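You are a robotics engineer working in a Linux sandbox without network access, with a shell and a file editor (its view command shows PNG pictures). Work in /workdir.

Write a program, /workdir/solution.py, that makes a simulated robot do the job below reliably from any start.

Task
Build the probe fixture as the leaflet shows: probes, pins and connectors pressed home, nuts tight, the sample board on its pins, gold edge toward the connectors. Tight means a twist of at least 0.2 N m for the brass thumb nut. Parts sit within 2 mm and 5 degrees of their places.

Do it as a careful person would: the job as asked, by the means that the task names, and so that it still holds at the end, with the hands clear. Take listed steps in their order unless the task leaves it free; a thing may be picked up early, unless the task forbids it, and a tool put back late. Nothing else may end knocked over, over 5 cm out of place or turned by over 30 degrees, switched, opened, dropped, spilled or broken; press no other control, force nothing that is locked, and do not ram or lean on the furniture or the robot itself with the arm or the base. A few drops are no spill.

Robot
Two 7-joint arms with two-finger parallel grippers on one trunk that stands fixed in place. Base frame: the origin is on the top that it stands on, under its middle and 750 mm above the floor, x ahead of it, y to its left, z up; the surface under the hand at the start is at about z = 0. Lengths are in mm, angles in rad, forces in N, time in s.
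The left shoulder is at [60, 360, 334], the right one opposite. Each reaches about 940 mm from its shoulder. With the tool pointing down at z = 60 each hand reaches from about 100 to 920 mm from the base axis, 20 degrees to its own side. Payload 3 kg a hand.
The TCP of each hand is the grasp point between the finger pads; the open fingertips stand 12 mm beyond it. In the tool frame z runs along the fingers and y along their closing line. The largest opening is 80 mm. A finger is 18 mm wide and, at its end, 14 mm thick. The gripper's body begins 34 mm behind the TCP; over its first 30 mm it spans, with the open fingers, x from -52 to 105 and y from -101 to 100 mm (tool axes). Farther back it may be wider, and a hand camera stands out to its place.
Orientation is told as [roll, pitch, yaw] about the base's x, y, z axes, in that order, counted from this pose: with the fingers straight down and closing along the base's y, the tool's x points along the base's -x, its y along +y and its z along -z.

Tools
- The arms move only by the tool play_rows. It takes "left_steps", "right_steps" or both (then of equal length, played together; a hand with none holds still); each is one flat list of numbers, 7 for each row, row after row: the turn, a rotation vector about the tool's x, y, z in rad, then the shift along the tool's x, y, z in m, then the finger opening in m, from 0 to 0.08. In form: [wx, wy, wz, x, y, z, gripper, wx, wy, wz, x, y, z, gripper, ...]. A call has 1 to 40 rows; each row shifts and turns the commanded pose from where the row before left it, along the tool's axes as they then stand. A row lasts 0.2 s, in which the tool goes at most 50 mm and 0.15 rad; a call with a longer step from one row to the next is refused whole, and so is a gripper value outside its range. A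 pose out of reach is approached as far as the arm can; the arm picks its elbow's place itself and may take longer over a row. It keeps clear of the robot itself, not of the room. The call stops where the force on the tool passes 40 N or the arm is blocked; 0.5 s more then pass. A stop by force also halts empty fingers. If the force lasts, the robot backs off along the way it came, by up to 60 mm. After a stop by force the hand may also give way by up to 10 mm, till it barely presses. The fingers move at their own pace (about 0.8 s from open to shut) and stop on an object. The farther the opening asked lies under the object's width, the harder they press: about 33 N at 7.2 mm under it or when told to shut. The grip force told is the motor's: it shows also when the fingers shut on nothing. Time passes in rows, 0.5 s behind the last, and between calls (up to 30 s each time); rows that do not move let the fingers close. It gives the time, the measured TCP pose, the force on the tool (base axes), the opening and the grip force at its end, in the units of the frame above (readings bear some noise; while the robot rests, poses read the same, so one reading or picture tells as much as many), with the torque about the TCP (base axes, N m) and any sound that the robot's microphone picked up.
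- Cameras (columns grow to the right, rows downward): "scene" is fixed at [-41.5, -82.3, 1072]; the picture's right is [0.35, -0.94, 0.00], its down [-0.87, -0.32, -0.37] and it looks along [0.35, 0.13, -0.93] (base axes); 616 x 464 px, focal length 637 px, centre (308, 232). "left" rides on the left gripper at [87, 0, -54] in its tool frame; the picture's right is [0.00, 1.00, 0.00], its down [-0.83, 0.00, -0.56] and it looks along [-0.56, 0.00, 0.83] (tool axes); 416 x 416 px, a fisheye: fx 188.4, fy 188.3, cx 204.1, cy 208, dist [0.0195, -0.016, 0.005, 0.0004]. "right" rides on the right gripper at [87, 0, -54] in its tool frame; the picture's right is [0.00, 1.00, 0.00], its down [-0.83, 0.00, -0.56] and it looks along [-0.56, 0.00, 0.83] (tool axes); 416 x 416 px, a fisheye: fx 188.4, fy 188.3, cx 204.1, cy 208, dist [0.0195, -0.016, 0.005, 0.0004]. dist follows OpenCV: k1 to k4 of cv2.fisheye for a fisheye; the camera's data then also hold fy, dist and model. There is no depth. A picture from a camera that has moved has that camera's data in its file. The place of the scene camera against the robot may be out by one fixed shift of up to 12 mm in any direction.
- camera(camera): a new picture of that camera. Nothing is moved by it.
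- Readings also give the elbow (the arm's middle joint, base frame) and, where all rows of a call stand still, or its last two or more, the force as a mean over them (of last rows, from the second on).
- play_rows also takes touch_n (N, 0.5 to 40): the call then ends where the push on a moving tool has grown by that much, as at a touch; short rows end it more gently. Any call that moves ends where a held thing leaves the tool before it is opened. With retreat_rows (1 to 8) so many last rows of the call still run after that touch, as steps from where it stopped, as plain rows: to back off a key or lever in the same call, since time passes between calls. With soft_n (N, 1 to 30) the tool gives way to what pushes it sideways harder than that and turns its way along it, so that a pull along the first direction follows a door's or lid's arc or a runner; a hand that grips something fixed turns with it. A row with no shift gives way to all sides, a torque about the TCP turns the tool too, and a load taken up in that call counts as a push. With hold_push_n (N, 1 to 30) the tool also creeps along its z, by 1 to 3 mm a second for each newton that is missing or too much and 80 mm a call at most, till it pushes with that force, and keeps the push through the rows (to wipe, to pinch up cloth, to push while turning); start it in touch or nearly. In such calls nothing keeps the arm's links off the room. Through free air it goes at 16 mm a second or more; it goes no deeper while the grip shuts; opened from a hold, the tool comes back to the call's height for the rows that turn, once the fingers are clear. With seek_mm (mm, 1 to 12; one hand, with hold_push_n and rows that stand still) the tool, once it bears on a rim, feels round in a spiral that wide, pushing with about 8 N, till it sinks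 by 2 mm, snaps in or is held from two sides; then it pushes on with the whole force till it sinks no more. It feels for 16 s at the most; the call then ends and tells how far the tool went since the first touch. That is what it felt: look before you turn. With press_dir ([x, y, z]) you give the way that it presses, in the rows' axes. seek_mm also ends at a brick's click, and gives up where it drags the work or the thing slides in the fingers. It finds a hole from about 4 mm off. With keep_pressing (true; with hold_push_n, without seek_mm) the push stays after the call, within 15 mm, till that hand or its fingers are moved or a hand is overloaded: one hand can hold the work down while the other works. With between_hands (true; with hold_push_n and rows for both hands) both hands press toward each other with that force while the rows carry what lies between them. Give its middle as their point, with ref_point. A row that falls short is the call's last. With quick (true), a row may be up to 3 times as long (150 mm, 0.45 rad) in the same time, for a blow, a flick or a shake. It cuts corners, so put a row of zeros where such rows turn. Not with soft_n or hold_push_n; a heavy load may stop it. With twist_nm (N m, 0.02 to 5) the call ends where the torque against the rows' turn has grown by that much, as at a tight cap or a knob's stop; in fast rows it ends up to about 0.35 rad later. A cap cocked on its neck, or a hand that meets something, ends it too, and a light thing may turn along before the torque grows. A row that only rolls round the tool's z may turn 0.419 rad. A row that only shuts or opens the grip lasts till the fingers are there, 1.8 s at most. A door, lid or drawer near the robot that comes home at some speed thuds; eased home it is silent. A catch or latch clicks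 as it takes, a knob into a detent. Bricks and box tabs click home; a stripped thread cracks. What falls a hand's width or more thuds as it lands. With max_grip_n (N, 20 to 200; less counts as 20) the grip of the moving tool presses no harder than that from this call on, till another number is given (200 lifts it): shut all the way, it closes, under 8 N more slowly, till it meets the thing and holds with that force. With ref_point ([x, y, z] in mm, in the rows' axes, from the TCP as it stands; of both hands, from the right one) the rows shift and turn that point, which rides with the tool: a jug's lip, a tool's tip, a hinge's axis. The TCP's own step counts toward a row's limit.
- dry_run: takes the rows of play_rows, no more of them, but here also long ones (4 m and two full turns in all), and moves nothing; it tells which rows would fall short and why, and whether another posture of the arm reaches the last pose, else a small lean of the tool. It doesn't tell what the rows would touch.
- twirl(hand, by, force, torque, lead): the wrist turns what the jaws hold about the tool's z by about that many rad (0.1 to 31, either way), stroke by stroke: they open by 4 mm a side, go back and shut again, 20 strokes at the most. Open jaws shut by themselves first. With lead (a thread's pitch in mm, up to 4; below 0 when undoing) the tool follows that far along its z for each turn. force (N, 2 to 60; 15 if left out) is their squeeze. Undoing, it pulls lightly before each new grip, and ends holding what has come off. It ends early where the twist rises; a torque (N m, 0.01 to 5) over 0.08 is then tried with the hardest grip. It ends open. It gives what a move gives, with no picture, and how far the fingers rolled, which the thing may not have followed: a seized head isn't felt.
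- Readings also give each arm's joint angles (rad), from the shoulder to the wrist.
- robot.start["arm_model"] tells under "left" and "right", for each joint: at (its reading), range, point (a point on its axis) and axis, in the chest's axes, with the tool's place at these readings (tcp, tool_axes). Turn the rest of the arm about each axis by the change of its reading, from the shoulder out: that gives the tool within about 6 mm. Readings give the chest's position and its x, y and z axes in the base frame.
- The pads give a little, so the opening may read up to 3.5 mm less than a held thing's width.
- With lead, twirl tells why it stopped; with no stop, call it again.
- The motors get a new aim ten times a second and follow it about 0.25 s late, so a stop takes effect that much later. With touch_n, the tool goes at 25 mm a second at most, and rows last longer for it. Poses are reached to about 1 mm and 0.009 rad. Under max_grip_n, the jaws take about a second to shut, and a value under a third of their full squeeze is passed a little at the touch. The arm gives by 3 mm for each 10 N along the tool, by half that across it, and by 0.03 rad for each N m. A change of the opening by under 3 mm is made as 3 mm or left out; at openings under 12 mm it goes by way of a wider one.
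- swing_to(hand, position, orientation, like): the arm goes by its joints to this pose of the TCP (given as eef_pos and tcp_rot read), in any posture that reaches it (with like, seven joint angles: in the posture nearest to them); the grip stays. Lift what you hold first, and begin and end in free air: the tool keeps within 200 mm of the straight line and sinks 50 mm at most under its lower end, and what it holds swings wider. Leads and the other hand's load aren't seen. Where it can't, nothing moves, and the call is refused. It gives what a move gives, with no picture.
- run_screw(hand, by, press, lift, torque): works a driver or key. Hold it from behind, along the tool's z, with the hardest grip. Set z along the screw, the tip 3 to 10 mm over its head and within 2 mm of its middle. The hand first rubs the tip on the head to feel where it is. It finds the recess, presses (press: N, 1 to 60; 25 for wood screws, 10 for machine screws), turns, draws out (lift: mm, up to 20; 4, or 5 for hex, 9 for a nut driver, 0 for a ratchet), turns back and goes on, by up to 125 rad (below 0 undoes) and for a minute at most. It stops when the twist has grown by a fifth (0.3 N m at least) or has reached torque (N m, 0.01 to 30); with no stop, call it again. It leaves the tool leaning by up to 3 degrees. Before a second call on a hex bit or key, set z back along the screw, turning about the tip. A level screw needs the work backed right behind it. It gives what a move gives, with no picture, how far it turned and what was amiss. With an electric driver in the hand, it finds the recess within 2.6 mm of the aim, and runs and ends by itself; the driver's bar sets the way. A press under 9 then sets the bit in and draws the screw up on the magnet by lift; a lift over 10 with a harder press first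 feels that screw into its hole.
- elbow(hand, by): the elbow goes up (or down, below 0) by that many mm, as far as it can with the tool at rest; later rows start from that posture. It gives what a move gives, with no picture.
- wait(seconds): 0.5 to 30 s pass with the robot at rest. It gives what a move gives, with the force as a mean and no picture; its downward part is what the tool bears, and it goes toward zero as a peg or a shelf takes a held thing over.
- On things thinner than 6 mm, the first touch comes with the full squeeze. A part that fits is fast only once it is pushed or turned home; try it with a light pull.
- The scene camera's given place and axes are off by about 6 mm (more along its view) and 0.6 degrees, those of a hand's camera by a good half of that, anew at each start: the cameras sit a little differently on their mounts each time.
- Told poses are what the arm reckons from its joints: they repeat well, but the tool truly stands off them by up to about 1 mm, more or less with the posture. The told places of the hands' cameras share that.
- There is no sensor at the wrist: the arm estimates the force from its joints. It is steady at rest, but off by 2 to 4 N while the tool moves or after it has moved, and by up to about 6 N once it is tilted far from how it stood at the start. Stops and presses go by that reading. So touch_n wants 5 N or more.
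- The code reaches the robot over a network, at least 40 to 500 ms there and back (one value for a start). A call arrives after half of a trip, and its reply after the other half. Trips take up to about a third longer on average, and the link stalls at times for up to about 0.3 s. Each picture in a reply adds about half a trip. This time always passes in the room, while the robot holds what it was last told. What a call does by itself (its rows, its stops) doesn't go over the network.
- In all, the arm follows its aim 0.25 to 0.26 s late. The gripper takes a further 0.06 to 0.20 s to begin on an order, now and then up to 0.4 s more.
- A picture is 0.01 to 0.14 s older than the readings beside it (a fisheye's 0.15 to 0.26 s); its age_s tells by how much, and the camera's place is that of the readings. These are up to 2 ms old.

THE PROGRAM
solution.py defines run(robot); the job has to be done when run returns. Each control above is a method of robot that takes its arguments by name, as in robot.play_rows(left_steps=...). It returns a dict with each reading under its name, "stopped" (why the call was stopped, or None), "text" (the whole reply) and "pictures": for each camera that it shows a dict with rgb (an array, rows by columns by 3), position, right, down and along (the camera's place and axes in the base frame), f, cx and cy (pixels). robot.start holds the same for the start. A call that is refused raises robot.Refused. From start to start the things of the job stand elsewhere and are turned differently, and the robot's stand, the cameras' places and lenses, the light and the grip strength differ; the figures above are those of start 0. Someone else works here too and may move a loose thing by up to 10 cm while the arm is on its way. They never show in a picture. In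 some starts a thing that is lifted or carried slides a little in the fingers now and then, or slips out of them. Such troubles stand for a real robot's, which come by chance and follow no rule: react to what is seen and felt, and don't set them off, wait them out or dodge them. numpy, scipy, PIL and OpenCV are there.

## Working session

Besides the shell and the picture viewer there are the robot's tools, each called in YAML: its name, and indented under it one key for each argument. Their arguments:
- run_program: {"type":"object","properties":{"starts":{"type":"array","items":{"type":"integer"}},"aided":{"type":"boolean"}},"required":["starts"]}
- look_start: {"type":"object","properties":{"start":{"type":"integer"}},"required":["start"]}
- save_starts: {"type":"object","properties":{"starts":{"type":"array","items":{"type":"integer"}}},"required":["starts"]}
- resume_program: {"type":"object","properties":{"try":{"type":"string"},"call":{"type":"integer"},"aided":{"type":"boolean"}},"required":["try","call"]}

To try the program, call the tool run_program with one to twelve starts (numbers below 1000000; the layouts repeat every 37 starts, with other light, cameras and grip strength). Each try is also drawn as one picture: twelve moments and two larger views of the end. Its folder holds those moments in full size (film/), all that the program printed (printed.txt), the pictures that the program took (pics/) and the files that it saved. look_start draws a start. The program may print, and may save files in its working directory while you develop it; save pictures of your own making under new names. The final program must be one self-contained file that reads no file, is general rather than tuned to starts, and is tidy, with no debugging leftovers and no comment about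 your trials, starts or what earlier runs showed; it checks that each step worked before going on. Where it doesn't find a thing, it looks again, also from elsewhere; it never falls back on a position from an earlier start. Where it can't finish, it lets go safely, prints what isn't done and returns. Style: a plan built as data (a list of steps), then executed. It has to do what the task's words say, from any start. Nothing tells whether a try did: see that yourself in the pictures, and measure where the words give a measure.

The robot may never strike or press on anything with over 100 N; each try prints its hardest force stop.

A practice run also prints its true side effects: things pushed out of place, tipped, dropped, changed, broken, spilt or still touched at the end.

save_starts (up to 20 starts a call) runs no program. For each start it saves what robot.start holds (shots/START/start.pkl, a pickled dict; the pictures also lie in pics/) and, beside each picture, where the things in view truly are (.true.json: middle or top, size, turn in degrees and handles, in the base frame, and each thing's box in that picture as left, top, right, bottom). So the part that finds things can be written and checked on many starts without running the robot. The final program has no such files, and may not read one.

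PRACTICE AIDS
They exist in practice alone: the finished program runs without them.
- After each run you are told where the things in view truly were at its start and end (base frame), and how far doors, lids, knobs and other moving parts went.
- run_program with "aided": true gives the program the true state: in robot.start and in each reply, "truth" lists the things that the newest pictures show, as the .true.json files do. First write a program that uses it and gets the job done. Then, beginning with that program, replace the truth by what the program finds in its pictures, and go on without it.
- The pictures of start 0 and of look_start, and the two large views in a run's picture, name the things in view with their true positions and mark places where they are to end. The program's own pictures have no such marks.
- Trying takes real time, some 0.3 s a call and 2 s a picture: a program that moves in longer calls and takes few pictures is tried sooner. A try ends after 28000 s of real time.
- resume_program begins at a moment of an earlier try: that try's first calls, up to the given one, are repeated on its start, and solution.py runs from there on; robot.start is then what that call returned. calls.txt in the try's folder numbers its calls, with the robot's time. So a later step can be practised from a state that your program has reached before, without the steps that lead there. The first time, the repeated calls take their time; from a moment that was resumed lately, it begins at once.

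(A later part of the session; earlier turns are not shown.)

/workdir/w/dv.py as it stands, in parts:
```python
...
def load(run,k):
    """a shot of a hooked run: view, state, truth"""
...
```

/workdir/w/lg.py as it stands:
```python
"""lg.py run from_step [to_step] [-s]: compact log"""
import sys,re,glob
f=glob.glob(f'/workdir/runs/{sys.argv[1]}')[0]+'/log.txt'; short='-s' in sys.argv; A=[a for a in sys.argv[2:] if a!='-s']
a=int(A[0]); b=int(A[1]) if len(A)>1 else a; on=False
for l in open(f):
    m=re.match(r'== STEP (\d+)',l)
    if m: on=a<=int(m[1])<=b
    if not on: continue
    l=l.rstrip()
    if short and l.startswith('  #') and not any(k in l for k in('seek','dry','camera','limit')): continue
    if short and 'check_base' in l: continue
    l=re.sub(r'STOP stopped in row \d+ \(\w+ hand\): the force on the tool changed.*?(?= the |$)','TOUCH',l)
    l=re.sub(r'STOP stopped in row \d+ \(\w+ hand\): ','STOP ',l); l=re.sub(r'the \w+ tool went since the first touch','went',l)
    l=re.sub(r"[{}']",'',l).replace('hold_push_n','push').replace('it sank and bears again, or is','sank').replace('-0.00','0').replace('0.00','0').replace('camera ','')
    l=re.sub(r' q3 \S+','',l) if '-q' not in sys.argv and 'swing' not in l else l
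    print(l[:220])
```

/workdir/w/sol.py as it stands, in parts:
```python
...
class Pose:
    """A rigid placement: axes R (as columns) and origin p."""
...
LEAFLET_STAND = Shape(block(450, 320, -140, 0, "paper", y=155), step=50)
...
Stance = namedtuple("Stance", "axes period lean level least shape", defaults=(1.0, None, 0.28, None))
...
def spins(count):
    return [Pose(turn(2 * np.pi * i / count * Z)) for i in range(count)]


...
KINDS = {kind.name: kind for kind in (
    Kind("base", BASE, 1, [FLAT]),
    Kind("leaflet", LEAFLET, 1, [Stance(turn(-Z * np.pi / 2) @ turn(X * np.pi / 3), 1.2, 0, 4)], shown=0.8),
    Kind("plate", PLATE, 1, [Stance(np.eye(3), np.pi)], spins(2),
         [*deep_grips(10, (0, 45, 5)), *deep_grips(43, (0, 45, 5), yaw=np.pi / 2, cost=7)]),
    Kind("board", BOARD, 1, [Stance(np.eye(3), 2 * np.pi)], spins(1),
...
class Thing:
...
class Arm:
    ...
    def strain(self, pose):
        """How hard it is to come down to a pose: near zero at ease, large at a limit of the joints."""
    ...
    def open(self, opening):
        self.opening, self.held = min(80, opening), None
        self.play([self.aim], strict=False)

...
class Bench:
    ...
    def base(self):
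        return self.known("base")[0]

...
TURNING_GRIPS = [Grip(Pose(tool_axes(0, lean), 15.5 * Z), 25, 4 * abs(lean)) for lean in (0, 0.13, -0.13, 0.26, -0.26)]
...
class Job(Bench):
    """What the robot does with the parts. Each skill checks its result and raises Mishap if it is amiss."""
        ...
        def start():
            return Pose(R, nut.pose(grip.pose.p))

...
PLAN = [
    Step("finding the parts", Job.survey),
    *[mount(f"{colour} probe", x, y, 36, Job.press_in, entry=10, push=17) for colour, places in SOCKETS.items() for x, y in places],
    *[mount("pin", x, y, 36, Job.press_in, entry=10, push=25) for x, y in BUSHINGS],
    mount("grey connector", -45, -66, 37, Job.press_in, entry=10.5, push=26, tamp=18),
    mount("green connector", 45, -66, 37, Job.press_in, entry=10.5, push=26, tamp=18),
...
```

```bash
cd /workdir/w; python3 lg.py 033_start30 17 20 -q | grep -v "twist_nm: 0.3\|11r  \|10r  " | cut -c1-210 | tail -75
```

```text
  #576 1148s r 1r  (120.2,167.8,93.6) (0,-0.13,2.88) F (-1,2,1) Mz0.08 o24.8 g29 q7 -1.56 q3 0.21
  #579 1157s r 1r  (120.3,167.7,93.2) (0,-0.13,2.88) F (0,-0,-0) Mz0.01 o25.1 g29 q7 -1.55 q3 0.23
  #582 1166s r 1r  (120.5,167.7,92.6) (0,-0.13,2.88) F (0,1,-0) Mz0.18 o25.1 g29 q7 -1.55 q3 0.24
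  #585 1176s r 1r  (120.5,167.7,92.5) (0,-0.13,2.88) F (1,-2,0) Mz0.08 o25.1 g29 q7 -1.55 q3 0.25
  #588 1185s r 1r  (120.6,167.5,94.1) (0,-0.13,2.88) F (-0,-1,1) Mz0.06 o24.8 g29 q7 -1.57 q3 0.22
  #591 1194s r 1r  (120.2,167.3,92.9) (0,-0.13,2.89) F (0,-1,-1) Mz-0.08 o24.6 g29 q7 -1.56 q3 0.23
  #594 1205s r 1r  (120.0,167.4,93.0) (0,-0.13,2.88) F (0,-1,-2) Mz0.04 o24.8 g29 q7 -1.55 q3 0.24
  #597 1213s r 1r  (120.4,167.3,92.8) (0.01,-0.13,2.89) F (1,-2,-1) Mz0.13 o25.1 g29 q7 -1.56 q3 0.24
  #600 1223s r 1r  (120.3,167.1,92.6) (0,-0.13,2.89) F (-0,-2,-1) Mz0.08 o25.1 g29 q7 -1.54 q3 0.26
  #603 1232s r 1r  (120.6,167.2,92.7) (0,-0.13,2.89) F (2,-3,-1) Mz0.11 o24.8 g29 q7 -1.54 q3 0.27
  #606 1241s r 1r  (120.2,167.2,92.9) (0.01,-0.13,2.89) F (-0,-1,-2) Mz0.10 o24.6 g29 q7 -1.55 q3 0.27
  #609 1251s r 1r  (120.0,167.2,93.2) (0,-0.13,2.89) F (0,-2,-1) Mz0.07 o24.3 g29 q7 -1.55 q3 0.25
  #612 1259s r 1r  (120.0,167.2,92.9) (0,-0.13,2.89) F (-0,-1,-0) Mz0.09 o24.6 g28 q7 -1.56 q3 0.26
  #615 1269s r 1r  (120.1,167.2,92.8) (0,-0.13,2.89) F (-0,-2,0) Mz0.14 o24.8 g29 q7 -1.53 q3 0.28
  #618 1279s r 1r  (120.0,167.2,92.7) (0,-0.13,2.89) F (-0,-3,-0) Mz0.10 o24.8 g29 q7 -1.54 q3 0.28
  #621 1288s r 1r  (119.8,167.2,92.9) (0.01,-0.13,2.89) F (0,-1,0) Mz0.02 o24.6 g29 q7 -1.55 q3 0.25
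  #624 1297s r 1r  (120.4,167.0,85.1) (0,-0.13,2.88) F (-0,-1,-1) Mz0.13 o24.6 g30 q7 -1.49 q3 0.32
  #625 1298s r 7r twist_nm: 0.23 (120.2,167.0,85.1) (0,-0.13,2.65) F (-2,-4,3) Mz0.08 o24.6 g28 q7 -1.28 q3 0.28 STOP the torque grew by the amount
  #626 1300s r 4r  (120.8,167.6,84.8) (0,-0.13,2.88) F (-1,-1,-1) Mz0.06 o34.8 g0 q7 -1.48 q3 0.34
  #627 1302s r 1r  (120.7,167.0,84.7) (0,-0.13,2.88) F (-0,-1,-1) Mz0.01 o25.1 g30 q7 -1.48 q3 0.34
  #628 1303s r 7r twist_nm: 0.23 (120.7,166.7,84.7) (0,-0.13,2.66) F (-0,-5,2) Mz-0.18 o24.6 g28 q7 -1.29 q3 0.30 STOP the torque grew by the amount
  #629 1305s r 4r  (120.1,168.2,84.1) (0,-0.13,2.88) F (-1,-1,-0) Mz0.08 o34.8 g0 q7 -1.48 q3 0.35
  #630 1306s r 1r  (119.9,167.1,84.3) (0,-0.13,2.88) F (-2,-8,3) Mz0.17 o25.1 g29 q7 -1.48 q3 0.35
  #631 1308s r 7r  (120.2,166.8,84.4) (0,-0.13,2.28) F (-0,-7,1) Mz0.16 o25.1 g29 q7 -0.92 q3 0.23
  #632 1309s r 1r  (120.4,167.5,84.7) (0,-0.13,2.28) F (-0,-1,-1) Mz0.20 o32.1 g0 q7 -0.91 q3 0.22
  #633 1311s r 4r  (120.1,167.4,134.7) (0,-0.13,2.28) F (0,-2,-1) Mz0.01 o32.1 g0 q7 -0.92 q3 0.26
== STEP 18 the nut at (86, -18) after call 633 at 1311s
WAY 5.0 nut (334.9,-160.2,15.3) t0.0 y-7.9 | r c2.2 g1.7 w25 t15 z26 play13 | r c1.1 g1.7 w25 t15 z88 play7
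  #635 1321s r 15r  (350.0,-165.0,160.0) (0,-0.26,2.74) F (0,-2,0) Mz0.04 o38.1 g0 q7 -2.42 q3 -0.21
  #636 1325s r 6r touch_n: 12 (349.7,-165.3,79.5) (0,-0.26,2.74) F (0,-1,0) Mz0.04 o38.1 g0 q7 -2.63 q3 -0.19
  #637 1325s right shot 98
   grasp: nut 0 (334.8,-160.9,15.3) t0.0 y-22.9
MISHAP the nut doesnt seem to be where it was
DO hunt
  #639 1329s r 9r  (326.3,-154.4,160.0) (0,0,2.62) F (1,-1,0) Mz0.01 o79.7 g0 q7 -1.96 q3 0
  #640 1332s r 4r touch_n: 12 (326.7,-154.1,109.7) (0,0,2.62) F (0,-2,0) Mz0.11 o79.7 g0 q7 -1.97 q3 0
  #641 1332s right shot 99
  #643 1336s r 18r  (340.0,-151.0,160.0) (0,0,1.05) F (-0,-2,-0) Mz0.04 o79.7 g0 q7 -0.51 q3 0.26
  #644 1339s r 4r touch_n: 12 (340.2,-150.4,110.1) (0,0,1.05) F (-0,-3,1) Mz0.12 o79.7 g0 q7 -0.46 q3 0.28
  #645 1339s right shot 100
NOTE nut 0.68 (363.6,-152.0,15.4) t0.0 y-1.3
WAY 4.5 nut (363.6,-152.0,15.4) t0.0 y-1.3 | r c1.8 g1.7 w25 t15 z27 play13 | r c1.1 g1.7 w25 t15 z88 play7
  #647 1351s r 20r  (350.9,-144.2,160.1) (0,-0.26,-0.54) F (0,-3,-0) Mz0.18 o38.1 g0 q7 1.32 q3 0.84
  #648 1356s r 6r touch_n: 12 (350.8,-143.5,79.7) (0,-0.26,-0.54) F (2,-1,1) Mz0.15 o38.1 g0 q7 1.63 q3 1.97
  #649 1356s right shot 101
   grasp: nut 0.72 (363.6,-152.1,15.3) t0.1 y149.2
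  #650 1358s r 4r touch_n: 6 (355.2,-146.7,58.3) (0,-0.27,-0.53) F (1,-3,0) Mz0.14 o38.1 g0 q7 1.59 q3 2.20
  #651 1360s r 5r touch_n: 6 (362.7,-151.9,26.5) (0,-0.27,-0.53) F (1,-2,-1) Mz0.16 o38.1 g0 q7 1.58 q3 2.42
  #652 1361s r 1r  (362.6,-151.9,26.5) (0,-0.27,-0.53) F (1,-2,-1) Mz0.17 o24.6 g29 q7 1.58 q3 2.42
  #653 1363s r 4r  (362.9,-151.1,56.8) (0,-0.27,-0.53) F (1,-2,-1) Mz0.19 o24.6 g29 q7 1.55 q3 2.24
  #654 1365s r 3r  (362.6,-151.5,160.2) (0,-0.26,-0.53) F (0,-2,-2) Mz0.11 o24.6 g29 q7 1.32 q3 0.82
  #655 1366s r swing_to hand: right, position: [362.7637395804374, -151.63204397450212, 160.0], orientation: [0135057143966677, -0.2630812096118784, -0.5376119723486987], like: [0.603154268943733, -0.307, 0.0, 
  #657 1373s r 29r  (163.6,229.3,160.0) (0,-0.26,2.28) F (-1,-2,-1) Mz0.04 o24.6 g29 q7 -0.90 q3 0.66
  #658 1373s right shot 102
HOLD (163.0,230.0,149.1) t0.2 y-49.6 tcp in part (0.9,-0.0,18.6) lean (-0.0,15.0) best 0.57
   check_base: base 0.64 (223.4,166.4,41.5) t0.0 y146.0 TRUE (223,167,40) t0 y146
  #659 1375s r 4r  (162.8,228.3,107.4) (0,-0.26,2.29) F (-0,-2,0) Mz0.08 o24.6 g29 q7 -0.87 q3 0.58
  #660 1375s right shot 103
HOLD (162.2,229.0,96.5) t0.2 y-49.1 tcp in part (0.9,-0.0,18.6) lean (-0.0,15.0) best 0.50
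   check_base: base 0.51 (223.6,166.3,41.4) t0.0 y146.0 TRUE (223,167,40) t0 y146
  #661 1377s r 3r  (162.6,228.5,101.1) (0,-0.26,2.29) F (0,-2,1) Mz0.03 o24.6 g29 q7 -0.87 q3 0.57
  #662 1379s r 8r touch_n: 6 (162.5,228.9,95.6) (0,-0.26,2.29) F (0,-2,-0) Mz0.11 o24.6 g29 q7 -0.87 q3 0.56 TOUCH
  #663 1381s r 7r  (161.8,228.8,95.5) (0,-0.26,1.48) F (-3,-1,-2) Mz0.17 o24.6 g29 q7 0.01 q3 0.13
  #664 1383s r 7r touch_n: 6 (161.8,228.8,95.5) (0,-0.26,1.48) F (-4,-2,-0) Mz0.16 o24.6 g29 q7 0.01 q3 0.13 TOUCH
  #665 1384s r 1r  (162.2,228.8,95.6) (0,-0.26,1.48) F (-0,-2,0) Mz0.12 o31.6 g0 q7 0.01 q3 0.13
  #666 1386s r 4r  (162.9,228.1,145.6) (0,-0.26,1.48) F (1,-2,-0) Mz0.03 o31.6 g0 q7 -0.02 q3 0.18
  #667 1386s right shot 104
   check_base: base 0.56 (223.4,166.5,41.3) t0.0 y146.1 TRUE (223,167,40) t0 y146
   as_seen: nut 0.48 (162.2,229.2,84.9) t0.3 y-48.9
   as_seen: nut 0.48 (162.2,229.1,85.2) t0.3 y-48.9
   as_seen: nut 0.14 (162.1,229.3,91.7) t0.0 y-48.9
  #668 1386s dry right hand would fall short: row 12 (row 12: the arm would meet the robots body; short by 19.0 mm and 0.0 rad; no clear posture reaches the last pose from here; it does with the tool turned by 
MISHAP the right arm doesnt reach the place in that posture
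  #670 1394s r 35r  (260.8,-739.5,343.1) (-0.01,0,0) F (1,-2,0) Mz0.18 o34.6 g0 q7 -0.71 q3 -0.85
END at 1394s, 670 calls, 105 shots, cpu 183 mem 419
```

```bash
cd /workdir/w; python3 lg.py 033_start31 19 20 -q | cut -c1-190 | head -120
```

```text
== STEP 19 the nut at (-86, 58) after call 601 at 1039s
WAY 1.2 nut (334.4,-159.8,16.2) t0.0 y23.3 | r c0.3 g0.0 w25 t0 z24 play13 | r c0.9 g0.0 w25 t0 z85 play7
  #603 1043s r 15r  (333.5,-159.8,159.8) (0,0,1.45) F (1,0,-0) Mz0.02 o38.1 g0 q7 -0.68 q3 -0.37
  #604 1047s r 6r touch_n: 12 (333.9,-159.3,79.0) (0,0,1.46) F (0,-1,1) Mz-0.05 o38.1 g0 q7 -0.90 q3 -0.37
  #605 1047s right shot 95
   grasp: nut 0.76 (334.5,-160.7,16.2) t0.1 y83.9
  #606 1049s r 4r touch_n: 6 (333.7,-160.5,57.1) (0,0,1.46) F (-0,-1,2) Mz-0.08 o38.1 g0 q7 -1.06 q3 -0.25
  #607 1051s r 5r touch_n: 6 (334.0,-160.8,24.4) (0,0,1.47) F (0,-0,0) Mz0.16 o38.1 g0 q7 -1.19 q3 -0.02
  #608 1052s r 1r  (334.0,-160.8,24.5) (0,0,1.47) F (0,-0,0) Mz0.15 o25.0 g35 q7 -1.19 q3 -0.02
  #609 1053s r 4r  (334.1,-160.8,54.0) (0,0,1.46) F (2,0,0) Mz-0.28 o25.0 g35 q7 -1.12 q3 -0.27
  #611 1055s r 17r  (333.8,-161.2,155.9) (0,0,1.46) F (1,-0,1) Mz-0.05 o0.0 g27 q7 -0.65 q3 -0.49 STOP the held thing left the tool;
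MISHAP the nut slipped out of the fingers
DO hunt
  #613 1056s r 6r  (333.1,-150.7,160.4) (0,0,1.57) F (0,-2,1) Mz-0.02 o80.0 g0 q7 -0.72 q3 -0.48
  #614 1059s r 4r touch_n: 12 (333.6,-150.7,109.8) (0,0,1.57) F (0,-0,1) Mz0.01 o80.0 g0 q7 -0.81 q3 -0.52
  #615 1059s right shot 96
  #617 1064s r 18r  (344.4,-160.7,159.8) (0,0,0) F (0,-0,1) Mz-0.04 o80.0 g0 q7 0.69 q3 -0.24
  #618 1066s r 4r touch_n: 12 (344.1,-161.2,109.5) (0,0,0) F (1,-1,1) Mz0.07 o80.0 g0 q7 0.64 q3 -0.25
  #619 1066s right shot 97
NOTE nut 0.59 (303.1,-179.1,11.5) t0.0 y-1.9
WAY 2.4 nut (303.1,-179.1,11.5) t0.0 y-1.9 | l c1.0 g0.9 w25 t0 z23 play13 | l c0.5 g0.9 w25 t0 z89 play7
  #621 1074s r 26r  (260.0,-740.0,340.5) (0,0,0) F (0,0,1) Mz0 o80.0 g0 q7 -0.56 q3 -1.02
  #623 1081s l 33r  (301.4,-180.3,159.5) (0,0,-1.34) F (-0,3,-0) Mz0.26 o37.8 g0 q7 0.14 q3 0.79
  #624 1085s l 6r touch_n: 12 (301.9,-179.7,77.8) (0,0,-1.34) F (-1,2,-0) Mz0.30 o37.8 g0 q7 0.22 q3 0.65
  #625 1085s left shot 98
   grasp: nut 0.39 (303.0,-179.5,11.6) t0.1 y-76.4
  #626 1087s l 4r touch_n: 6 (302.8,-179.4,55.7) (0,0,-1.34) F (-1,1,1) Mz0.29 o37.8 g0 q7 0.25 q3 0.61
  #627 1089s l 5r touch_n: 6 (302.8,-179.7,23.3) (0,0,-1.34) F (-2,1,0) Mz0.33 o37.8 g0 q7 0.28 q3 0.56
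  #628 1090s l 1r  (302.9,-179.7,23.4) (0,0,-1.34) F (-2,1,1) Mz0.34 o24.6 g36 q7 0.28 q3 0.56
  #629 1092s l 4r  (302.3,-179.0,53.2) (0,0,-1.34) F (0,1,-2) Mz-0.02 o24.6 g35 q7 0.25 q3 0.60
  #630 1093s l 3r  (302.0,-179.5,159.8) (0,0,-1.34) F (0,2,2) Mz0.06 o24.6 g35 q7 0.14 q3 0.79
  #631 1094s l swing_to hand: left, position: [302.77917422715893, -179.43899768956535, 159.9707812697184], orientation: [0042683254294140216, 018335668739604127, -1.3333911777741174], like:
  #633 1098s l 15r  (372.8,250.7,159.6) (0,0,-0.27) F (0,1,0) Mz0.22 o24.6 g35 q7 0.05 q3 0.02
  #634 1098s left shot 99
HOLD (372.6,250.7,147.8) t0.1 y-15.6 tcp in part (0.2,0.1,19.5) lean (-0.0,0.0) best 0.30
   check_base: base 0.62 (315.0,164.6,41.6) t0.0 y-90.4 TRUE (315,165,40) t0 y-90
  #635 1100s l 4r  (373.5,250.5,107.8) (0,0,-0.27) F (-0,3,1) Mz0.28 o24.6 g34 q7 0.05 q3 0.02
  #636 1100s left shot 100
HOLD (373.3,250.5,96.1) t0.1 y-15.6 tcp in part (0.2,0.1,19.4) lean (-0.0,0.0) best 0.22
   check_base: base 0.57 (315.0,165.1,41.8) t0.0 y-90.3 TRUE (315,165,40) t0 y-90
  #637 1101s l 3r  (373.7,250.6,102.2) (0,0,-0.27) F (-1,3,0) Mz0.25 o24.6 g36 q7 0.05 q3 0.02
  #638 1104s l 8r touch_n: 6 (373.5,250.7,95.9) (0,0,-0.27) F (-0,2,2) Mz0.24 o24.6 g35 q7 0.05 q3 0.02
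  #639 1106s l 9r  (373.4,250.3,95.1) (0,0,3.02) F (-2,2,0) Mz0.25 o24.6 g35 q7 -2.91 q3 -0.15
  #640 1108s l 6r touch_n: 6 (373.4,250.5,99.8) (0,0,3.01) F (-2,2,-1) Mz0.06 o24.6 g35 q7 -2.91 q3 -0.15
  #641 1109s l 2r  (373.2,250.4,104.1) (0,0,3.01) F (-2,2,-1) Mz-0.01 o24.6 g35 q7 -2.91 q3 -0.15
  #642 1114s l 22r  (373.3,250.8,108.4) (0,0,-0.27) F (-0,1,-1) Mz0.04 o24.6 g35 q7 0.03 q3 0.18
  #643 1114s left shot 101
HOLD (373.2,250.8,96.7) t0.2 y-15.3 tcp in part (0.2,0.1,19.4) lean (-0.0,0.0) best 0.23
   check_base: base 0.57 (315.1,165.4,41.8) t0.0 y-90.5 TRUE (315,165,40) t0 y-90
  #644 1115s l 3r  (373.2,250.7,102.3) (0,0,-0.27) F (-1,1,1) Mz0.24 o24.6 g35 q7 0.04 q3 0.18
  #645 1117s l 8r touch_n: 6 (373.7,250.9,96.5) (0,0,-0.27) F (-1,1,1) Mz0.26 o24.6 g35 q7 0.05 q3 0.18
  #646 1120s l 9r  (372.9,251.0,94.8) (0,0,3.02) F (1,2,1) Mz0.19 o24.6 g35 q7 -2.92 q3 -0.03
  #647 1122s l 6r touch_n: 6 (372.7,251.0,100.0) (0,0,3.02) F (-1,3,-0) Mz0.07 o24.6 g35 q7 -2.92 q3 -0.03
  #648 1122s l 2r  (372.6,250.9,104.1) (0,0,3.02) F (-2,3,-2) Mz-0.02 o24.6 g35 q7 -2.92 q3 -0.03
  #649 1127s l 22r  (372.8,251.1,109.2) (0,0,-0.27) F (0,2,-2) Mz0.14 o24.6 g35 q7 -0.01 q3 0.29
  #650 1127s left shot 102
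HOLD (372.6,251.1,97.5) t0.1 y-15.6 tcp in part (0.2,0.1,19.4) lean (-0.0,0.0) best 0.23
   check_base: base 0.52 (315.4,165.0,42.3) t0.0 y-90.3 TRUE (315,165,40) t0 y-90
  #651 1129s l 3r  (373.1,250.6,103.2) (0,0,-0.26) F (0,2,0) Mz0.45 o24.6 g35 q7 0.01 q3 0.30
  #652 1131s l 8r touch_n: 6 (373.0,250.6,97.1) (0,0,-0.26) F (-1,3,1) Mz0.34 o24.6 g35 q7 0.02 q3 0.30
  #653 1134s l 9r  (372.4,250.7,95.9) (0,0,3.02) F (-1,2,0) Mz0.21 o24.6 g35 q7 -2.94 q3 0.06
  #654 1135s l 6r touch_n: 6 (373.0,251.3,100.9) (0,0,3.02) F (-2,2,-2) Mz0.13 o24.6 g35 q7 -2.94 q3 0.06
  #655 1136s l 2r  (372.2,251.1,105.0) (0,0,3.02) F (-2,2,-1) Mz0.11 o24.6 g35 q7 -2.94 q3 0.06
DO set_down
  #657 1141s l 18r  (141.2,61.7,70.0) (0,0,-2.09) F (2,2,1) Mz0.25 o24.6 g35 q7 -0.59 q3 0.91
  #658 1145s l 19r touch_n: 6 (141.4,61.6,17.6) (0,0,-2.09) F (0,0,1) Mz0.27 o24.6 g35 q7 0.17 q3 0.20
  #659 1146s l 1r  (141.4,61.7,17.6) (0,0,-2.09) F (0,0,2) Mz0.27 o31.7 g0 q7 0.17 q3 0.20
  #660 1148s l 4r  (141.6,62.5,67.8) (0,0,-2.09) F (1,-2,-1) Mz0.28 o31.7 g0 q7 -0.51 q3 0.87
MISHAP the nut didnt go home
  #662 1155s l 32r  (258.3,740.0,340.2) (0,0,0) F (-2,3,-1) Mz0.18 o31.7 g0 q7 -1.06 q3 -0.07
DO hunt
  #664 1162s l 25r  (349.7,165.0,146.4) (0,0.35,0) F (-1,3,1) Mz0.49 o79.7 g0 q7 0.24 q3 1.02
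  #665 1162s left shot 103
  #666 1163s l 1r  (349.6,165.1,160.5) (0,0.35,0) F (-1,3,-2) Mz0.24 o79.7 g0 q7 0.20 q3 1.00
  #667 1165s l swing_to hand: left, position: [349.7277344753089, 165.04315104453318, 160.0], orientation: [0.0, 0.34999999999999987, 0.0], like: [0.59262322400783, -0.202, 0.0, 2.658, 0.422
  #669 1171s l 23r  (320.4,175.0,150.3) (0,0,-2.09) F (-1,1,3) Mz0.40 o79.7 g0 q7 -1.35 q3 -0.27
  #670 1171s left shot 104
NOTE base 0.59 (314.9,164.7,40.5) t0.0 y-90.2 TRUE (315,165,40) t0 y-90
DO hunt
  #672 1176s l 13r  (135.4,52.6,110.0) (0,0,-2.09) F (-1,2,0) Mz0.17 o79.7 g0 q7 -0.81 q3 0.15
  #673 1176s left shot 105
  #675 1181s l 20r  (150.1,56.4,109.5) (0,0,-0.53) F (-0,2,3) Mz0.25 o79.7 g0 q7 0.61 q3 0.46
  #676 1181s left shot 106
NOTE nut 0.59 (141.5,62.1,6.0) t0.0 y128.8
WAY 1.7 nut (141.5,62.1,6.0) t0.0 y128.8 | r c0.4 g0.0 w25 t0 z14 play13 | r c1.2 g0.0 w25 t0 z85 play7
  #678 1189s l 31r  (261.2,740.6,339.8) (0,0,-0.01) F (0,2,-2) Mz0.14 o79.7 g0 q7 -0.75 q3 -0.81
  #679 1190s r 1r  (260.2,-739.9,340.1) (0,0,0) F (-1,-0,0) Mz-0.08 o37.8 g0 q7 -0.56 q3 -1.01
  #680 1192s r swing_to hand: right, position: [260.2, -740.0, 340.2], orientation: [0.0, 0.0, 0.0], like: [-1.0863183977578734, -0.749, -0.0, 2.389, -0.649, 1.279, -1.086318397757874] (259.
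  #682 1200s r 35r  (141.1,62.0,68.6) (0,0,2.51) F (0,-0,-0) Mz0.12 o37.8 g0 q7 -0.82 q3 0.48
  #683 1200s right shot 107
   grasp: nut 0.11 (141.2,62.2,6.0) t0.0 y143.3
  #684 1201s r 4r touch_n: 6 (141.6,62.4,47.3) (0,0,2.51) F (-0,-0,1) Mz0.04 o37.8 g0 q7 -0.75 q3 0.40
  #685 1203s r 5r touch_n: 6 (141.9,62.5,14.4) (0,0,2.51) F (1,0,1) Mz-0.05 o37.8 g0 q7 -0.66 q3 0.28
  #686 1205s r 1r  (141.9,62.5,14.3) (0,0,2.51) F (1,0,1) Mz-0.06 o0.0 g27 q7 -0.66 q3 0.28
  #687 1206s r 1r  (141.9,62.5,14.3) (0,0,2.51) F (1,0,1) Mz-0.06 o38.1 g0 q7 -0.66 q3 0.28
  #688 1207s r 5r  (141.7,61.7,68.3) (0,0,2.51) F (2,-0,0) Mz0.07 o38.1 g0 q7 -0.81 q3 0.49
MISHAP the fingers didnt get hold of the nut
DO hunt
  #690 1210s r 9r  (132.2,67.8,110.1) (0,0,2.62) F (-0,-0,1) Mz0.01 o79.7 g0 q7 -1.04 q3 0.68
  #691 1210s right shot 108
  #692 1211s r 2r  (132.4,67.3,161.2) (0,0,2.62) F (1,-0,-1) Mz-0.15 o79.7 g0 q7 -1.25 q3 0.77
  #693 1213s r swing_to hand: right, position: [132.5208133473827, 67.23610894470744, 160.4117601451989], orientation: [0.0, 0.0, 2.6179938779914944], like: [1.4031099319995732, -0.037, 0.0,
  #695 1217s r 19r  (146.5,71.2,110.0) (0,0,1.05) F (0,-1,1) Mz-0.05 o79.7 g0 q7 0.44 q3 0.44
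  #696 1217s right shot 109
  #698 1225s r 20r  (222.3,67.5,110.3) (0,0,2.62) F (-0,-1,-0) Mz0.05 o79.7 g0 q7 -1.29 q3 0.40
  #699 1225s right shot 110
  #701 1230s r 20r  (136.1,144.0,110.6) (0,0,-2.09) F (0,-1,0) Mz0.05 o79.7 g0 q7 -2.54 q3 0.51
  #702 1230s right shot 111
  #704 1233s r 11r  (123.8,53.3,110.2) (0,0,-2.09) F (1,-0,0) Mz0.03 o79.7 g0 q7 -2.65 q3 0.62
  #705 1233s right shot 112
  #706 1234s r 2r  (124.4,52.9,160.4) (0,0,-2.09) F (0,-1,-0) Mz0.01 o79.7 g0 q7 -2.85 q3 0.67
  #707 1236s r swing_to hand: right, position: [124.57641482831512, 53.17627047683525, 160.0], orientation: [0.0, 0.0, -2.0943951023931957], like: [1.4162304976868807, -0.082, 0.0, 2.669, 0.
  #709 1241s r 22r  (136.0,-19.2,110.4) (0,0,2.10) F (0,-1,1) Mz0.21 o79.7 g0 q7 -0.79 q3 0.28
  #710 1241s right shot 113
DO look_closer
  #712 1245s r 13r  (292.9,242.9,174.6) (0,0,2.10) F (0,-1,-0) Mz0.03 o79.7 g0 q7 -0.83 q3 0.16
  #713 1245s right shot 114
  #715 1249s r 17r  (289.0,229.4,174.8) (0,0,-2.62) F (1,-2,0) Mz-0.23 o79.7 g0 q7 -2.29 q3 0.41
  #716 1249s right shot 115
  #718 1266s r 15r  (352.7,67.2,110.2) (0,0,2.62) F (1,-1,-0) Mz-0.03 o79.7 g0 q7 -1.55 q3 0.24
```

```bash
cd /workdir/w; grep -n "#668" /workdir/runs/033_start30/log.txt | cut -c1-600; cat > t81.py <<'EOF'
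from dv import *
import types
S=pickle.load(open('/workdir/runs/033_start30/states/18.pkl','rb'))
st=pickle.load(open('/workdir/shots/0/start.pkl','rb'))
class R: start=st; Refused=Exception
job=Job(R)
U=lambda p:None if p is None else Pose(*p)
job.things=[Thing(LEAFLET_STAND if n=='leaflet' else KINDS[n].shape,U(p),KINDS[n],s and Stance(*s),sc,U(se)) for n,p,s,sc,se in S['things']]; job.bulky=S['bulky']
for a,d in zip(job.arms,S['arms']): print(a.side,a.shoulder,d['shoulder'],a.columns,len(d['shunned']))
print(len(job.bulky)); b=job.bulky
import collections
print(collections.Counter((int(x//50*50),int(y//50*50)) for x,y,z in b if z==45))
for k in (17,18):
  pose=job.base.pose@PLAN[k].seat+8*Z; print(pose.p)
  for arm in job.arms:
    for grip in TURNING_GRIPS:
        print(arm.side,f'{np.degrees(np.arcsin(grip.pose.R[0,2])):4.0f}',' '.join(f'{min(99,arm.strain(Pose(s.R,pose.p)@grip.pose)):4.1f}' for s in spins(24)))
EOF
python3 t81.py
```

```text
826:  #668 1386s dry right hand would fall short: row 12 (row 12: the arm would meet the robot's body; short by 19.0 mm and 0.0 rad; no clear posture reaches the last pose from here; it does with the tool turned by [0.262, 0.0, -0.07] rad about the base axes)
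right [  60.  -359.8  334.1] [  60.1 -360.1  334. ] [[ 46.  359.8]
 [-40.    0. ]] 0
left [ 60.  360.2 334.1] [ 60.1 359.9 334. ] [[  46.  -360.2]
 [ -40.     0. ]] 0
4230
Counter({(250, -450): 49, (400, -450): 49, (400, 700): 48, (250, -500): 42, (250, -400): 42, (250, -350): 42, (250, -300): 42, (300, -450): 42, (350, -450): 42, (400, -500): 42, (400, -400): 42, (400, -350): 42, (400, -300): 42, (450, -450): 42, (350, 700): 42, (400, 750): 42, (450, 700): 42, (500, 700): 42, (400, 600): 39, (300, -500): 36, (300, -400): 36, (300, -350): 36, (300, -300): 36, (350, -500): 36, (350, -400): 36, (350, -350): 36, (350, -300): 36, (450, -500): 36, (450, -400): 36, (450, -350): 36, (300, 600): 36, (350, 600): 36, (450, 600): 36, (500, 600): 36, (550, 650): 36, (200, -450): 35, (450, -300): 35, (550, 600): 35, (500, 650): 33, (500, 750): 33, (550, 700): 33, (450, 750): 32, (200, -400): 30, (200, -350): 30, (200, -300): 30, (250, 650): 30, (450, 650): 29, (300, 550): 28, (550, 750): 28, (350, 650): 26, (200, -500): 25, (350, 550): 24, (400, 550): 22, (400, -250): 21, (350, 750): 19, (450, -250): 18, (250, 700): 18, (250, 550): 18, (600, 650): 18, (600, 700): 18, (250, 750): 18, (500, -400): 16, (250, 600): 16, (450, 550): 15, (250, -250): 14, (500, -450): 14, (500, -350): 14, (300, 700): 13, (300, -250): 12, (350, -250): 12, (500, -500): 12, (300, 650): 11, (400, 650): 10, (200, -250): 9, (500, 550): 7, (600, 600): 6, (500, -300): 4, (550, 550): 4, (500, -250): 3, (300, 750): 1})
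[120.41867761 167.5495837   77.40049988]
right    0 52.3 99.0 99.0 30.2  3.8  3.8  3.8  3.7  3.7  3.7  3.7  3.8 50.1 99.0 99.0 30.3  4.4  5.6 99.0 99.0 99.0 99.0 31.9 11.5
right   -7 21.0 99.0 99.0 82.1 50.6 99.0 99.0 99.0 99.0 99.0 99.0 42.3 99.0 99.0 99.0 10.6  0.9  3.1 32.7 99.0 99.0 99.0 28.8  8.3
right    7 99.0 99.0 99.0 10.5  0.4  0.2  0.1  0.1  0.1  0.1  0.1  0.5 18.8 99.0 99.0 82.2 51.1 99.0 99.0 99.0 99.0 99.0 99.0 50.0
right  -15  9.0 99.0 99.0 99.0 99.0 99.0 99.0 99.0 99.0 99.0 99.0 99.0 99.0 99.0 90.4  3.8  0.7  2.4 12.1 45.7 99.0 99.0 28.4  7.9
right   15 99.0 99.0 90.6  3.6  0.2  0.1  0.1  0.0  0.0  0.0  0.0  0.2  6.8 99.0 99.0 99.0 99.0 99.0 99.0 99.0 99.0 99.0 99.0 99.0
left    0 99.0 99.0 99.0 99.0 99.0 99.0 99.0 99.0 99.0 99.0 99.0 99.0 99.0 99.0 99.0 99.0 99.0 99.0 99.0 99.0 99.0 99.0 99.0 99.0
left   -7 99.0 99.0 99.0 99.0 99.0 99.0 99.0 99.0 99.0 99.0 99.0 99.0 99.0 99.0 99.0 99.0 99.0 99.0 99.0 99.0 99.0 99.0 99.0 99.0
left    7 99.0 99.0 99.0 99.0 99.0 99.0 99.0 99.0 99.0 99.0 99.0 99.0 99.0 99.0 99.0 99.0 99.0 99.0 99.0 99.0 99.0 99.0 99.0 99.0
left  -15 99.0 99.0 99.0 99.0 99.0 99.0 99.0 99.0 99.0 99.0 99.0 99.0 99.0 99.0 99.0 99.0 99.0 99.0 99.0 99.0 99.0 99.0 99.0 99.0
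left   15 99.0 99.0 99.0 99.0 99.0 99.0 99.0 99.0 99.0 99.0 99.0 99.0 99.0 99.0 99.0 99.0 99.0 99.0 99.0 99.0 99.0 99.0 99.0 99.0
[163.3109048  230.28917923  77.40049988]
right    0 99.0 99.0 99.0 99.0 99.0 99.0 99.0 99.0 99.0 99.0 99.0 99.0 99.0 99.0 99.0 99.0 99.0 99.0 99.0 99.0 99.0 99.0 99.0 99.0
right   -7 30.9 99.0 99.0 99.0 99.0 99.0 99.0 99.0 99.0 99.0 99.0 99.0 99.0 99.0 99.0 99.0 99.0 99.0 35.7 99.0 99.0 99.0 99.0 99.0
right    7 99.0 99.0 99.0 99.0 99.0 99.0 22.1 12.3  8.7  8.0  9.7 14.9 29.2 99.0 99.0 99.0 99.0 99.0 99.0 99.0 99.0 99.0 99.0 99.0
right  -15  5.7 99.0 99.0 99.0 99.0 99.0 99.0 99.0 99.0 99.0 99.0 99.0 99.0 99.0 99.0 99.0 99.0 30.3 23.2 99.0 99.0 99.0 99.0 99.0
right   15 99.0 99.0 99.0 99.0 99.0 27.8  0.7  0.3  0.2  0.2  0.2  0.4  2.0 99.0 99.0 99.0 99.0 99.0 99.0 99.0 99.0 99.0 99.0 99.0
left    0 99.0 99.0 99.0 99.0 99.0 99.0 99.0 99.0 99.0 99.0 99.0 99.0 99.0 99.0 99.0 99.0 99.0 99.0 99.0 99.0 99.0 99.0 99.0 99.0
left   -7 99.0 99.0 99.0 99.0 99.0 99.0 99.0 99.0 99.0 99.0 99.0 99.0 99.0 99.0 99.0 99.0 99.0 99.0 99.0 99.0 99.0 99.0 99.0 99.0
left    7 99.0 99.0 99.0 99.0 99.0 99.0 99.0 99.0 99.0 99.0 99.0 99.0 99.0 99.0 99.0 99.0 99.0 99.0 99.0 99.0 99.0 99.0 99.0 99.0
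left  -15 99.0 99.0 99.0 99.0 99.0 99.0 99.0 99.0 99.0 99.0 99.0 99.0 99.0 99.0 99.0 99.0 99.0 99.0 99.0 99.0 99.0 99.0 99.0 99.0
left   15 99.0 99.0 99.0 99.0 99.0 99.0 99.0 99.0 99.0 99.0 99.0 99.0 99.0 99.0 99.0 99.0 99.0 99.0 99.0 99.0 99.0 99.0 99.0 99.0
```

View /workdir/runs/033_start30/film.png

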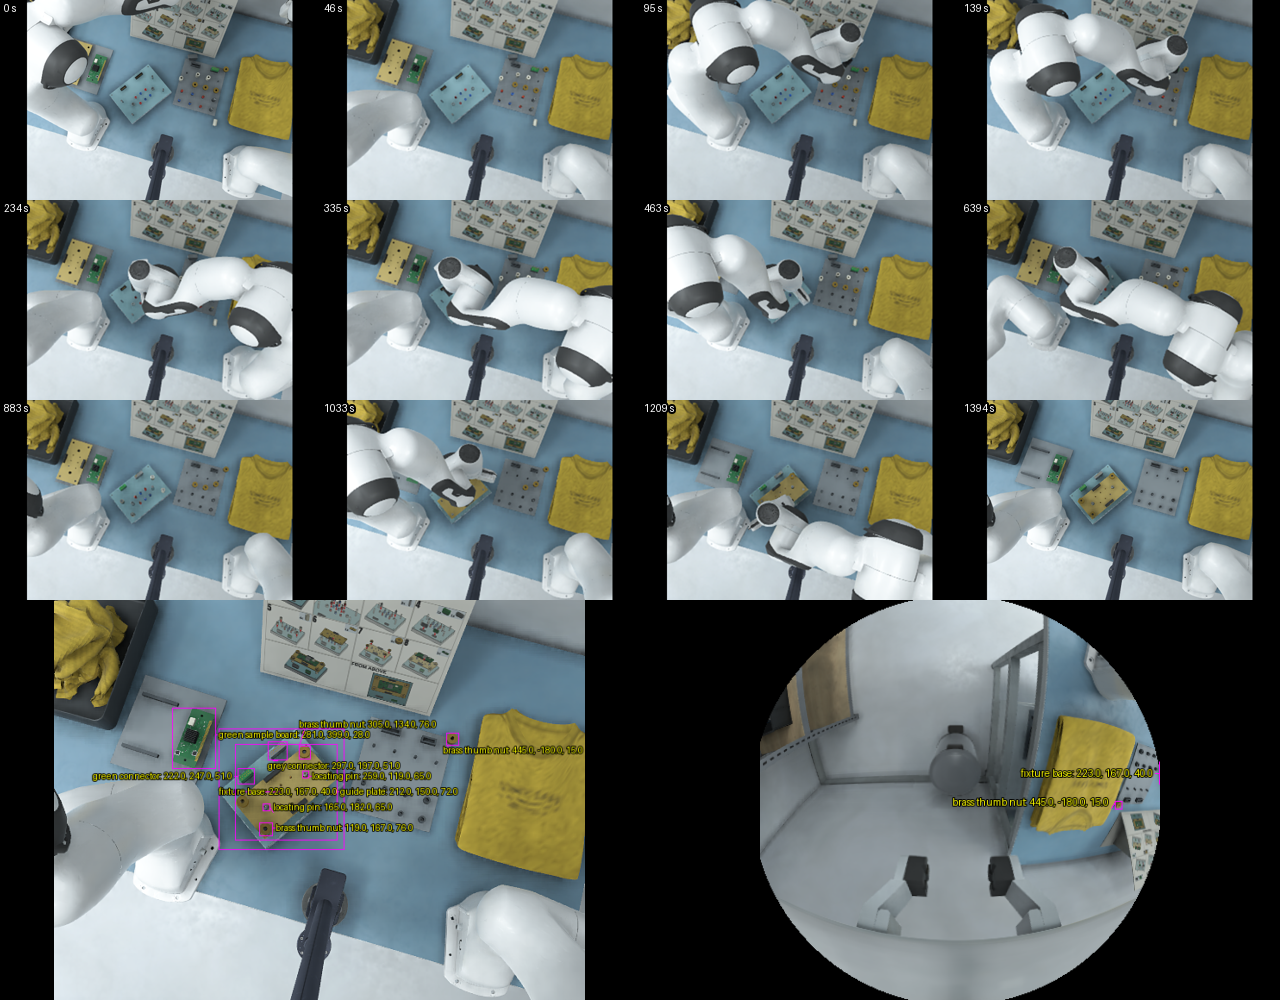

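```bash
cd /workdir/w; python3 lg.py 033_start28 1 1 | cut -c1-150 | grep -v "^  #[0-9]* [0-9]*s . [234]r  " | head -130
```

```text
== STEP 1 the red probe at (-28, 3) after call 70 at 142s
WAY 1.5 red probe (288.4,-11.1,32.3) t0.0 y-89.1 | r c0.5 g0.6 w11 t0 z37 play13 | r c0.4 g0.6 w11 t0 z63 play7
  #72 152s l 36r  (258.2,740.2,339.9) (0,0,0) F (-2,0,-1) Mz-0.04 o80.0 g0 q7 -0.92
  #73 154s r 1r  (259.5,-740.0,339.9) (0,0,0) F (-1,-2,-1) Mz0.13 o24.2 g0 q7 -0.62
  #74 156s r swing_to hand: right, position: [260.2, -740.0, 339.9], orientation: [0.0, 0.0, 0.0], like: [-1.0863183977578734, -0.675, -0.0, 2.403, -0
  #76 164s r 32r  (288.7,-11.5,91.1) (0,0,2.37) F (-1,-1,-0) Mz0.01 o24.2 g0 q7 -1.26
  #77 164s right shot 18
   grasp: red probe 0.57 (289.7,-10.3,32.3) t0.1 y136.0 TRUE (289,-10,32) t0 y-90
  #78 166s r 4r touch_n: 6 (289.6,-10.5,69.5) (0,0,2.37) F (-0,2,2) Mz0.14 o24.2 g0 q7 -1.19
  #79 168s r 5r touch_n: 6 (289.9,-10.4,36.5) (0,0,2.37) F (-1,0,-0) Mz0.04 o24.2 g0 q7 -1.11
  #80 170s r 1r  (289.9,-10.4,36.5) (0,0,2.37) F (-1,0,0) Mz0.02 o10.0 g25 q7 -1.11
  #83 175s r 11r  (285.3,150.3,159.7) (0,0,1.86) F (0,-0,1) Mz0.03 o10.0 g25 q7 -0.56
  #84 175s right shot 19
HOLD (285.2,150.5,155.5) t0.3 y106.4 TRUE (285,151,155) t0 y-119 tcp in part (-0.2,0.0,26.8) lean (0.0,-0.0) best 0.37
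   check_base: base 0.60 (314.0,148.5,39.6) t0.0 y1.2 TRUE (313,149,40) t0 y1
  #85 177s r 5r  (286.5,151.1,82.1) (0,0,1.86) F (-1,-1,0) Mz0.05 o10.0 g25 q7 -0.48
  #86 177s right shot 20
HOLD (286.4,151.3,77.9) t0.3 y106.4 TRUE (286,152,77) t0 y-119 tcp in part (-0.3,0.0,26.8) lean (-0.0,-0.0) best 0.35
   check_base: base 0.58 (313.5,148.9,40.1) t0.0 y1.3 TRUE (313,149,40) t0 y1
  #88 181s r 9r touch_n: 6 (285.5,150.6,73.1) (0,0,1.86) F (-2,-1,1) Mz-0.05 o10.0 g25 q7 -0.47 TOUCH
  #90 184s r 9r touch_n: 6 (285.0,151.2,73.1) (-0.01,0,1.85) F (-0,-1,-0) Mz-0.04 o10.0 g25 q7 -0.45 TOUCH
  #92 187s r 9r touch_n: 6 (286.4,152.6,73.4) (0,0,1.86) F (2,-2,0) Mz0 o10.0 g25 q7 -0.47 TOUCH
  #94 190s r 9r touch_n: 6 (285.2,151.5,72.9) (-0.01,0,1.86) F (0,1,-0) Mz0.02 o10.0 g25 q7 -0.45 TOUCH
  #96 193s r 9r touch_n: 6 (286.1,149.8,73.3) (0,0,1.86) F (0,0,2) Mz0 o10.0 g25 q7 -0.47 TOUCH
  #98 196s r 9r touch_n: 6 (286.1,151.2,72.9) (0,0,1.85) F (-1,1,0) Mz0.02 o10.0 g25 q7 -0.46 TOUCH
  #100 199s r 9r touch_n: 6 (285.1,152.0,69.4) (0,0,1.86) F (-1,-1,2) Mz-0.02 o10.0 g24 q7 -0.46 TOUCH
  #101 202s r 12r touch_n: 21 (284.5,153.2,66.3) (0,-0.01,1.86) F (-4,-3,18) Mz0.03 o10.0 g25 q7 -0.45
  #102 210s r 8r push: 17, seek_mm: 3 (283.8,153.2,65.1) (-0.03,0,1.85) F (-2,-2,1) Mz0.06 o10.0 g26 q7 -0.41 STOP it sank and bears again, or i went:
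  #106 214s right shot 21
HOLD (284.9,150.8,80.9) t0.4 y106.3 TRUE (285,151,82) t7 y-118 tcp in part (-0.3,-0.0,23.5) lean (-0.0,-0.0) best 0.37
   check_base: base 0.58 (313.2,148.8,39.8) t0.0 y1.2 TRUE (313,149,40) t0 y1
  #108 218s r 9r touch_n: 6 (285.8,150.6,69.3) (-0.01,0,1.85) F (-1,0,-1) Mz-0.04 o10.0 g25 q7 -0.44 TOUCH
  #110 221s r 9r touch_n: 6 (284.7,151.4,68.9) (0,-0.01,1.85) F (-0,-1,2) Mz0.03 o10.0 g25 q7 -0.46 TOUCH
  #112 224s r 9r touch_n: 6 (285.0,150.6,69.1) (0,0,1.86) F (1,1,-1) Mz0 o10.0 g25 q7 -0.45 TOUCH
  #114 227s r 9r touch_n: 6 (285.7,151.7,69.0) (0,0,1.86) F (-1,-1,-2) Mz0.03 o10.0 g25 q7 -0.45 TOUCH
  #116 230s r 9r touch_n: 6 (285.4,149.3,69.3) (0,0,1.86) F (0,0,-0) Mz0.02 o10.0 g25 q7 -0.45 TOUCH
  #118 234s r 9r touch_n: 6 (284.7,152.9,67.1) (-0.01,0,1.85) F (0,-0,1) Mz-0.07 o10.0 g25 q7 -0.43 TOUCH
  #119 237s r 13r touch_n: 21 (284.4,153.8,62.9) (-0.01,-0.01,1.85) F (-3,-2,20) Mz-0.06 o10.0 g25 q7 -0.43
  #120 243s r 8r push: 17, seek_mm: 4 (285.2,150.5,58.4) (-0.01,-0.01,1.85) F (0,1,2) Mz-0.03 o10.0 g25 q7 -0.43 STOP the force on the tool passed  we
  #124 247s right shot 22
HOLD (284.6,151.6,77.4) t0.3 y106.4 TRUE (285,151,81) t1 y-117 tcp in part (-0.3,-0.1,23.4) lean (0.0,-0.0) best 0.34
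   check_base: base 0.57 (313.2,148.9,39.8) t0.0 y1.3 TRUE (313,149,40) t0 y1
  #126 251s r 9r touch_n: 6 (285.2,151.0,65.8) (0,0,1.86) F (-1,-1,2) Mz0.07 o10.0 g25 q7 -0.44 TOUCH
  #127 255s r 12r touch_n: 21 (285.0,150.7,58.1) (0,0,1.86) F (-2,0,2) Mz0.02 o10.0 g25 q7 -0.43 STOP the force on the tool passed
  #128 261s r 8r push: 17, seek_mm: 6 (285.0,150.3,58.0) (-0.01,-0.01,1.86) F (-2,-0,2) Mz0.09 o10.0 g25 q7 -0.43 STOP it sank and bears again, or i w
DO set_down
  #132 268s r 14r  (142.4,-12.8,72.5) (0,0,2.09) F (0,-1,1) Mz0.09 o10.0 g25 q7 -0.53
  #133 273s r 19r touch_n: 6 (142.2,-12.4,20.1) (0,0,2.09) F (-1,-0,1) Mz0.11 o10.0 g25 q7 -0.21 STOP the force on the tool change
  #134 275s r 1r  (142.2,-12.4,20.1) (0,0,2.09) F (-1,0,0) Mz0.11 o18.0 g0 q7 -0.21
MISHAP the red probe didnt go home
DO hunt
  #137 280s r 12r  (319.4,139.5,149.8) (0,0,2.09) F (-0,-0,0) Mz-0.06 o80.0 g0 q7 -0.81
  #138 280s right shot 23
  #140 285s r 17r  (304.6,143.0,149.4) (0,0,0.52) F (0,1,1) Mz0.04 o80.0 g0 q7 0.70
  #141 285s right shot 24
NOTE base 0.52 (313.5,148.5,39.0) t0.0 y1.1 TRUE (313,149,40) t0 y1
DO hunt
  #143 290s r 12r  (151.7,-7.2,109.8) (0,0,0.52) F (-1,-0,2) Mz0.04 o80.0 g0 q7 0.75
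  #144 290s right shot 25
  #146 296s r 20r  (137.1,-3.6,109.5) (0,0,2.09) F (-1,-1,1) Mz0.04 o80.0 g0 q7 -0.76
  #147 296s right shot 26
NOTE red probe 0.54 (142.2,-11.5,21.8) t0.0 y-0.8 TRUE (142,-11,23) t0 y-105
WAY 0.6 red probe (142.2,-11.5,21.8) t0.0 y-0.8 | r c0.0 g0.0 w11 t0 z24 play13 | r c0.6 g0.0 w11 t0 z60 play7
  #149 302s r 11r  (141.7,-11.5,78.4) (0,0,2.34) F (0,-0,1) Mz0.03 o23.8 g0 q7 -0.95
  #150 302s right shot 27
   grasp: red probe 0.55 (141.6,-10.8,21.8) t0.1 y134.2 TRUE (142,-11,23) t0 y-105
  #151 304s r 4r touch_n: 6 (141.8,-11.3,56.9) (0,0,2.34) F (-1,0,0) Mz-0.05 o23.8 g0 q7 -0.88
  #152 307s r 5r touch_n: 6 (141.7,-11.1,24.0) (0,0,2.34) F (-0,-0,-0) Mz0.05 o23.8 g0 q7 -0.82
  #153 308s r 1r  (141.7,-11.1,24.1) (0,0,2.34) F (-0,-0,-0) Mz0.04 o10.0 g25 q7 -0.82
  #156 313s r 12r  (285.6,150.7,160.0) (0,0,1.85) F (-1,-1,-1) Mz0.04 o10.0 g25 q7 -0.66
  #157 313s right shot 28
HOLD (285.5,151.1,157.9) t0.1 y106.1 TRUE (286,151,159) t1 y-133 tcp in part (-0.4,0.0,24.7) lean (-0.0,0.0) best 0.38
   check_base: base 0.59 (314.2,148.4,39.6) t0.0 y1.3 TRUE (313,149,40) t0 y1
  #158 316s r 6r  (286.0,150.8,79.9) (0,0,1.85) F (-0,0,0) Mz0 o10.0 g25 q7 -0.62
  #159 316s right shot 29
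HOLD (285.9,151.2,78.1) t0.1 y106.1 TRUE (286,151,79) t1 y-133 tcp in part (-0.5,0.0,24.4) lean (-0.0,0.0) best 0.37
   check_base: base 0.56 (313.4,148.7,39.7) t0.0 y1.3 TRUE (313,149,40) t0 y1
  #161 320s r 9r touch_n: 6 (285.1,151.3,66.0) (0,0,1.85) F (0,-3,2) Mz-0.05 o10.0 g25 q7 -0.61 TOUCH
  #162 324s r 11r touch_n: 21 (285.3,151.1,59.8) (0,0,1.85) F (-1,-3,13) Mz-0.02 o10.0 g25 q7 -0.61  heard: snap
  #164 326s r 1r  (285.3,150.9,59.3) (0,0,1.85) F (0,-2,1) Mz-0.02 o18.0 g0 q7 -0.61
  #166 328s right shot 30
   check_base: base 0.59 (313.5,148.5,39.8) t0.0 y1.4 TRUE (313,149,40) t0 y1
   as_seen: red probe 0.55 (285.4,150.9,58.9) t0.1 y106.4 TRUE (285,151,59) t0 y-133
   as_seen: red probe 0.44 (285.5,150.7,60.7) t0.2 y106.4 TRUE (285,151,59) t0 y-133
   as_seen: red probe 0.16 (285.4,150.8,65.8) t0.1 y106.4 TRUE (285,151,59) t0 y-133
```

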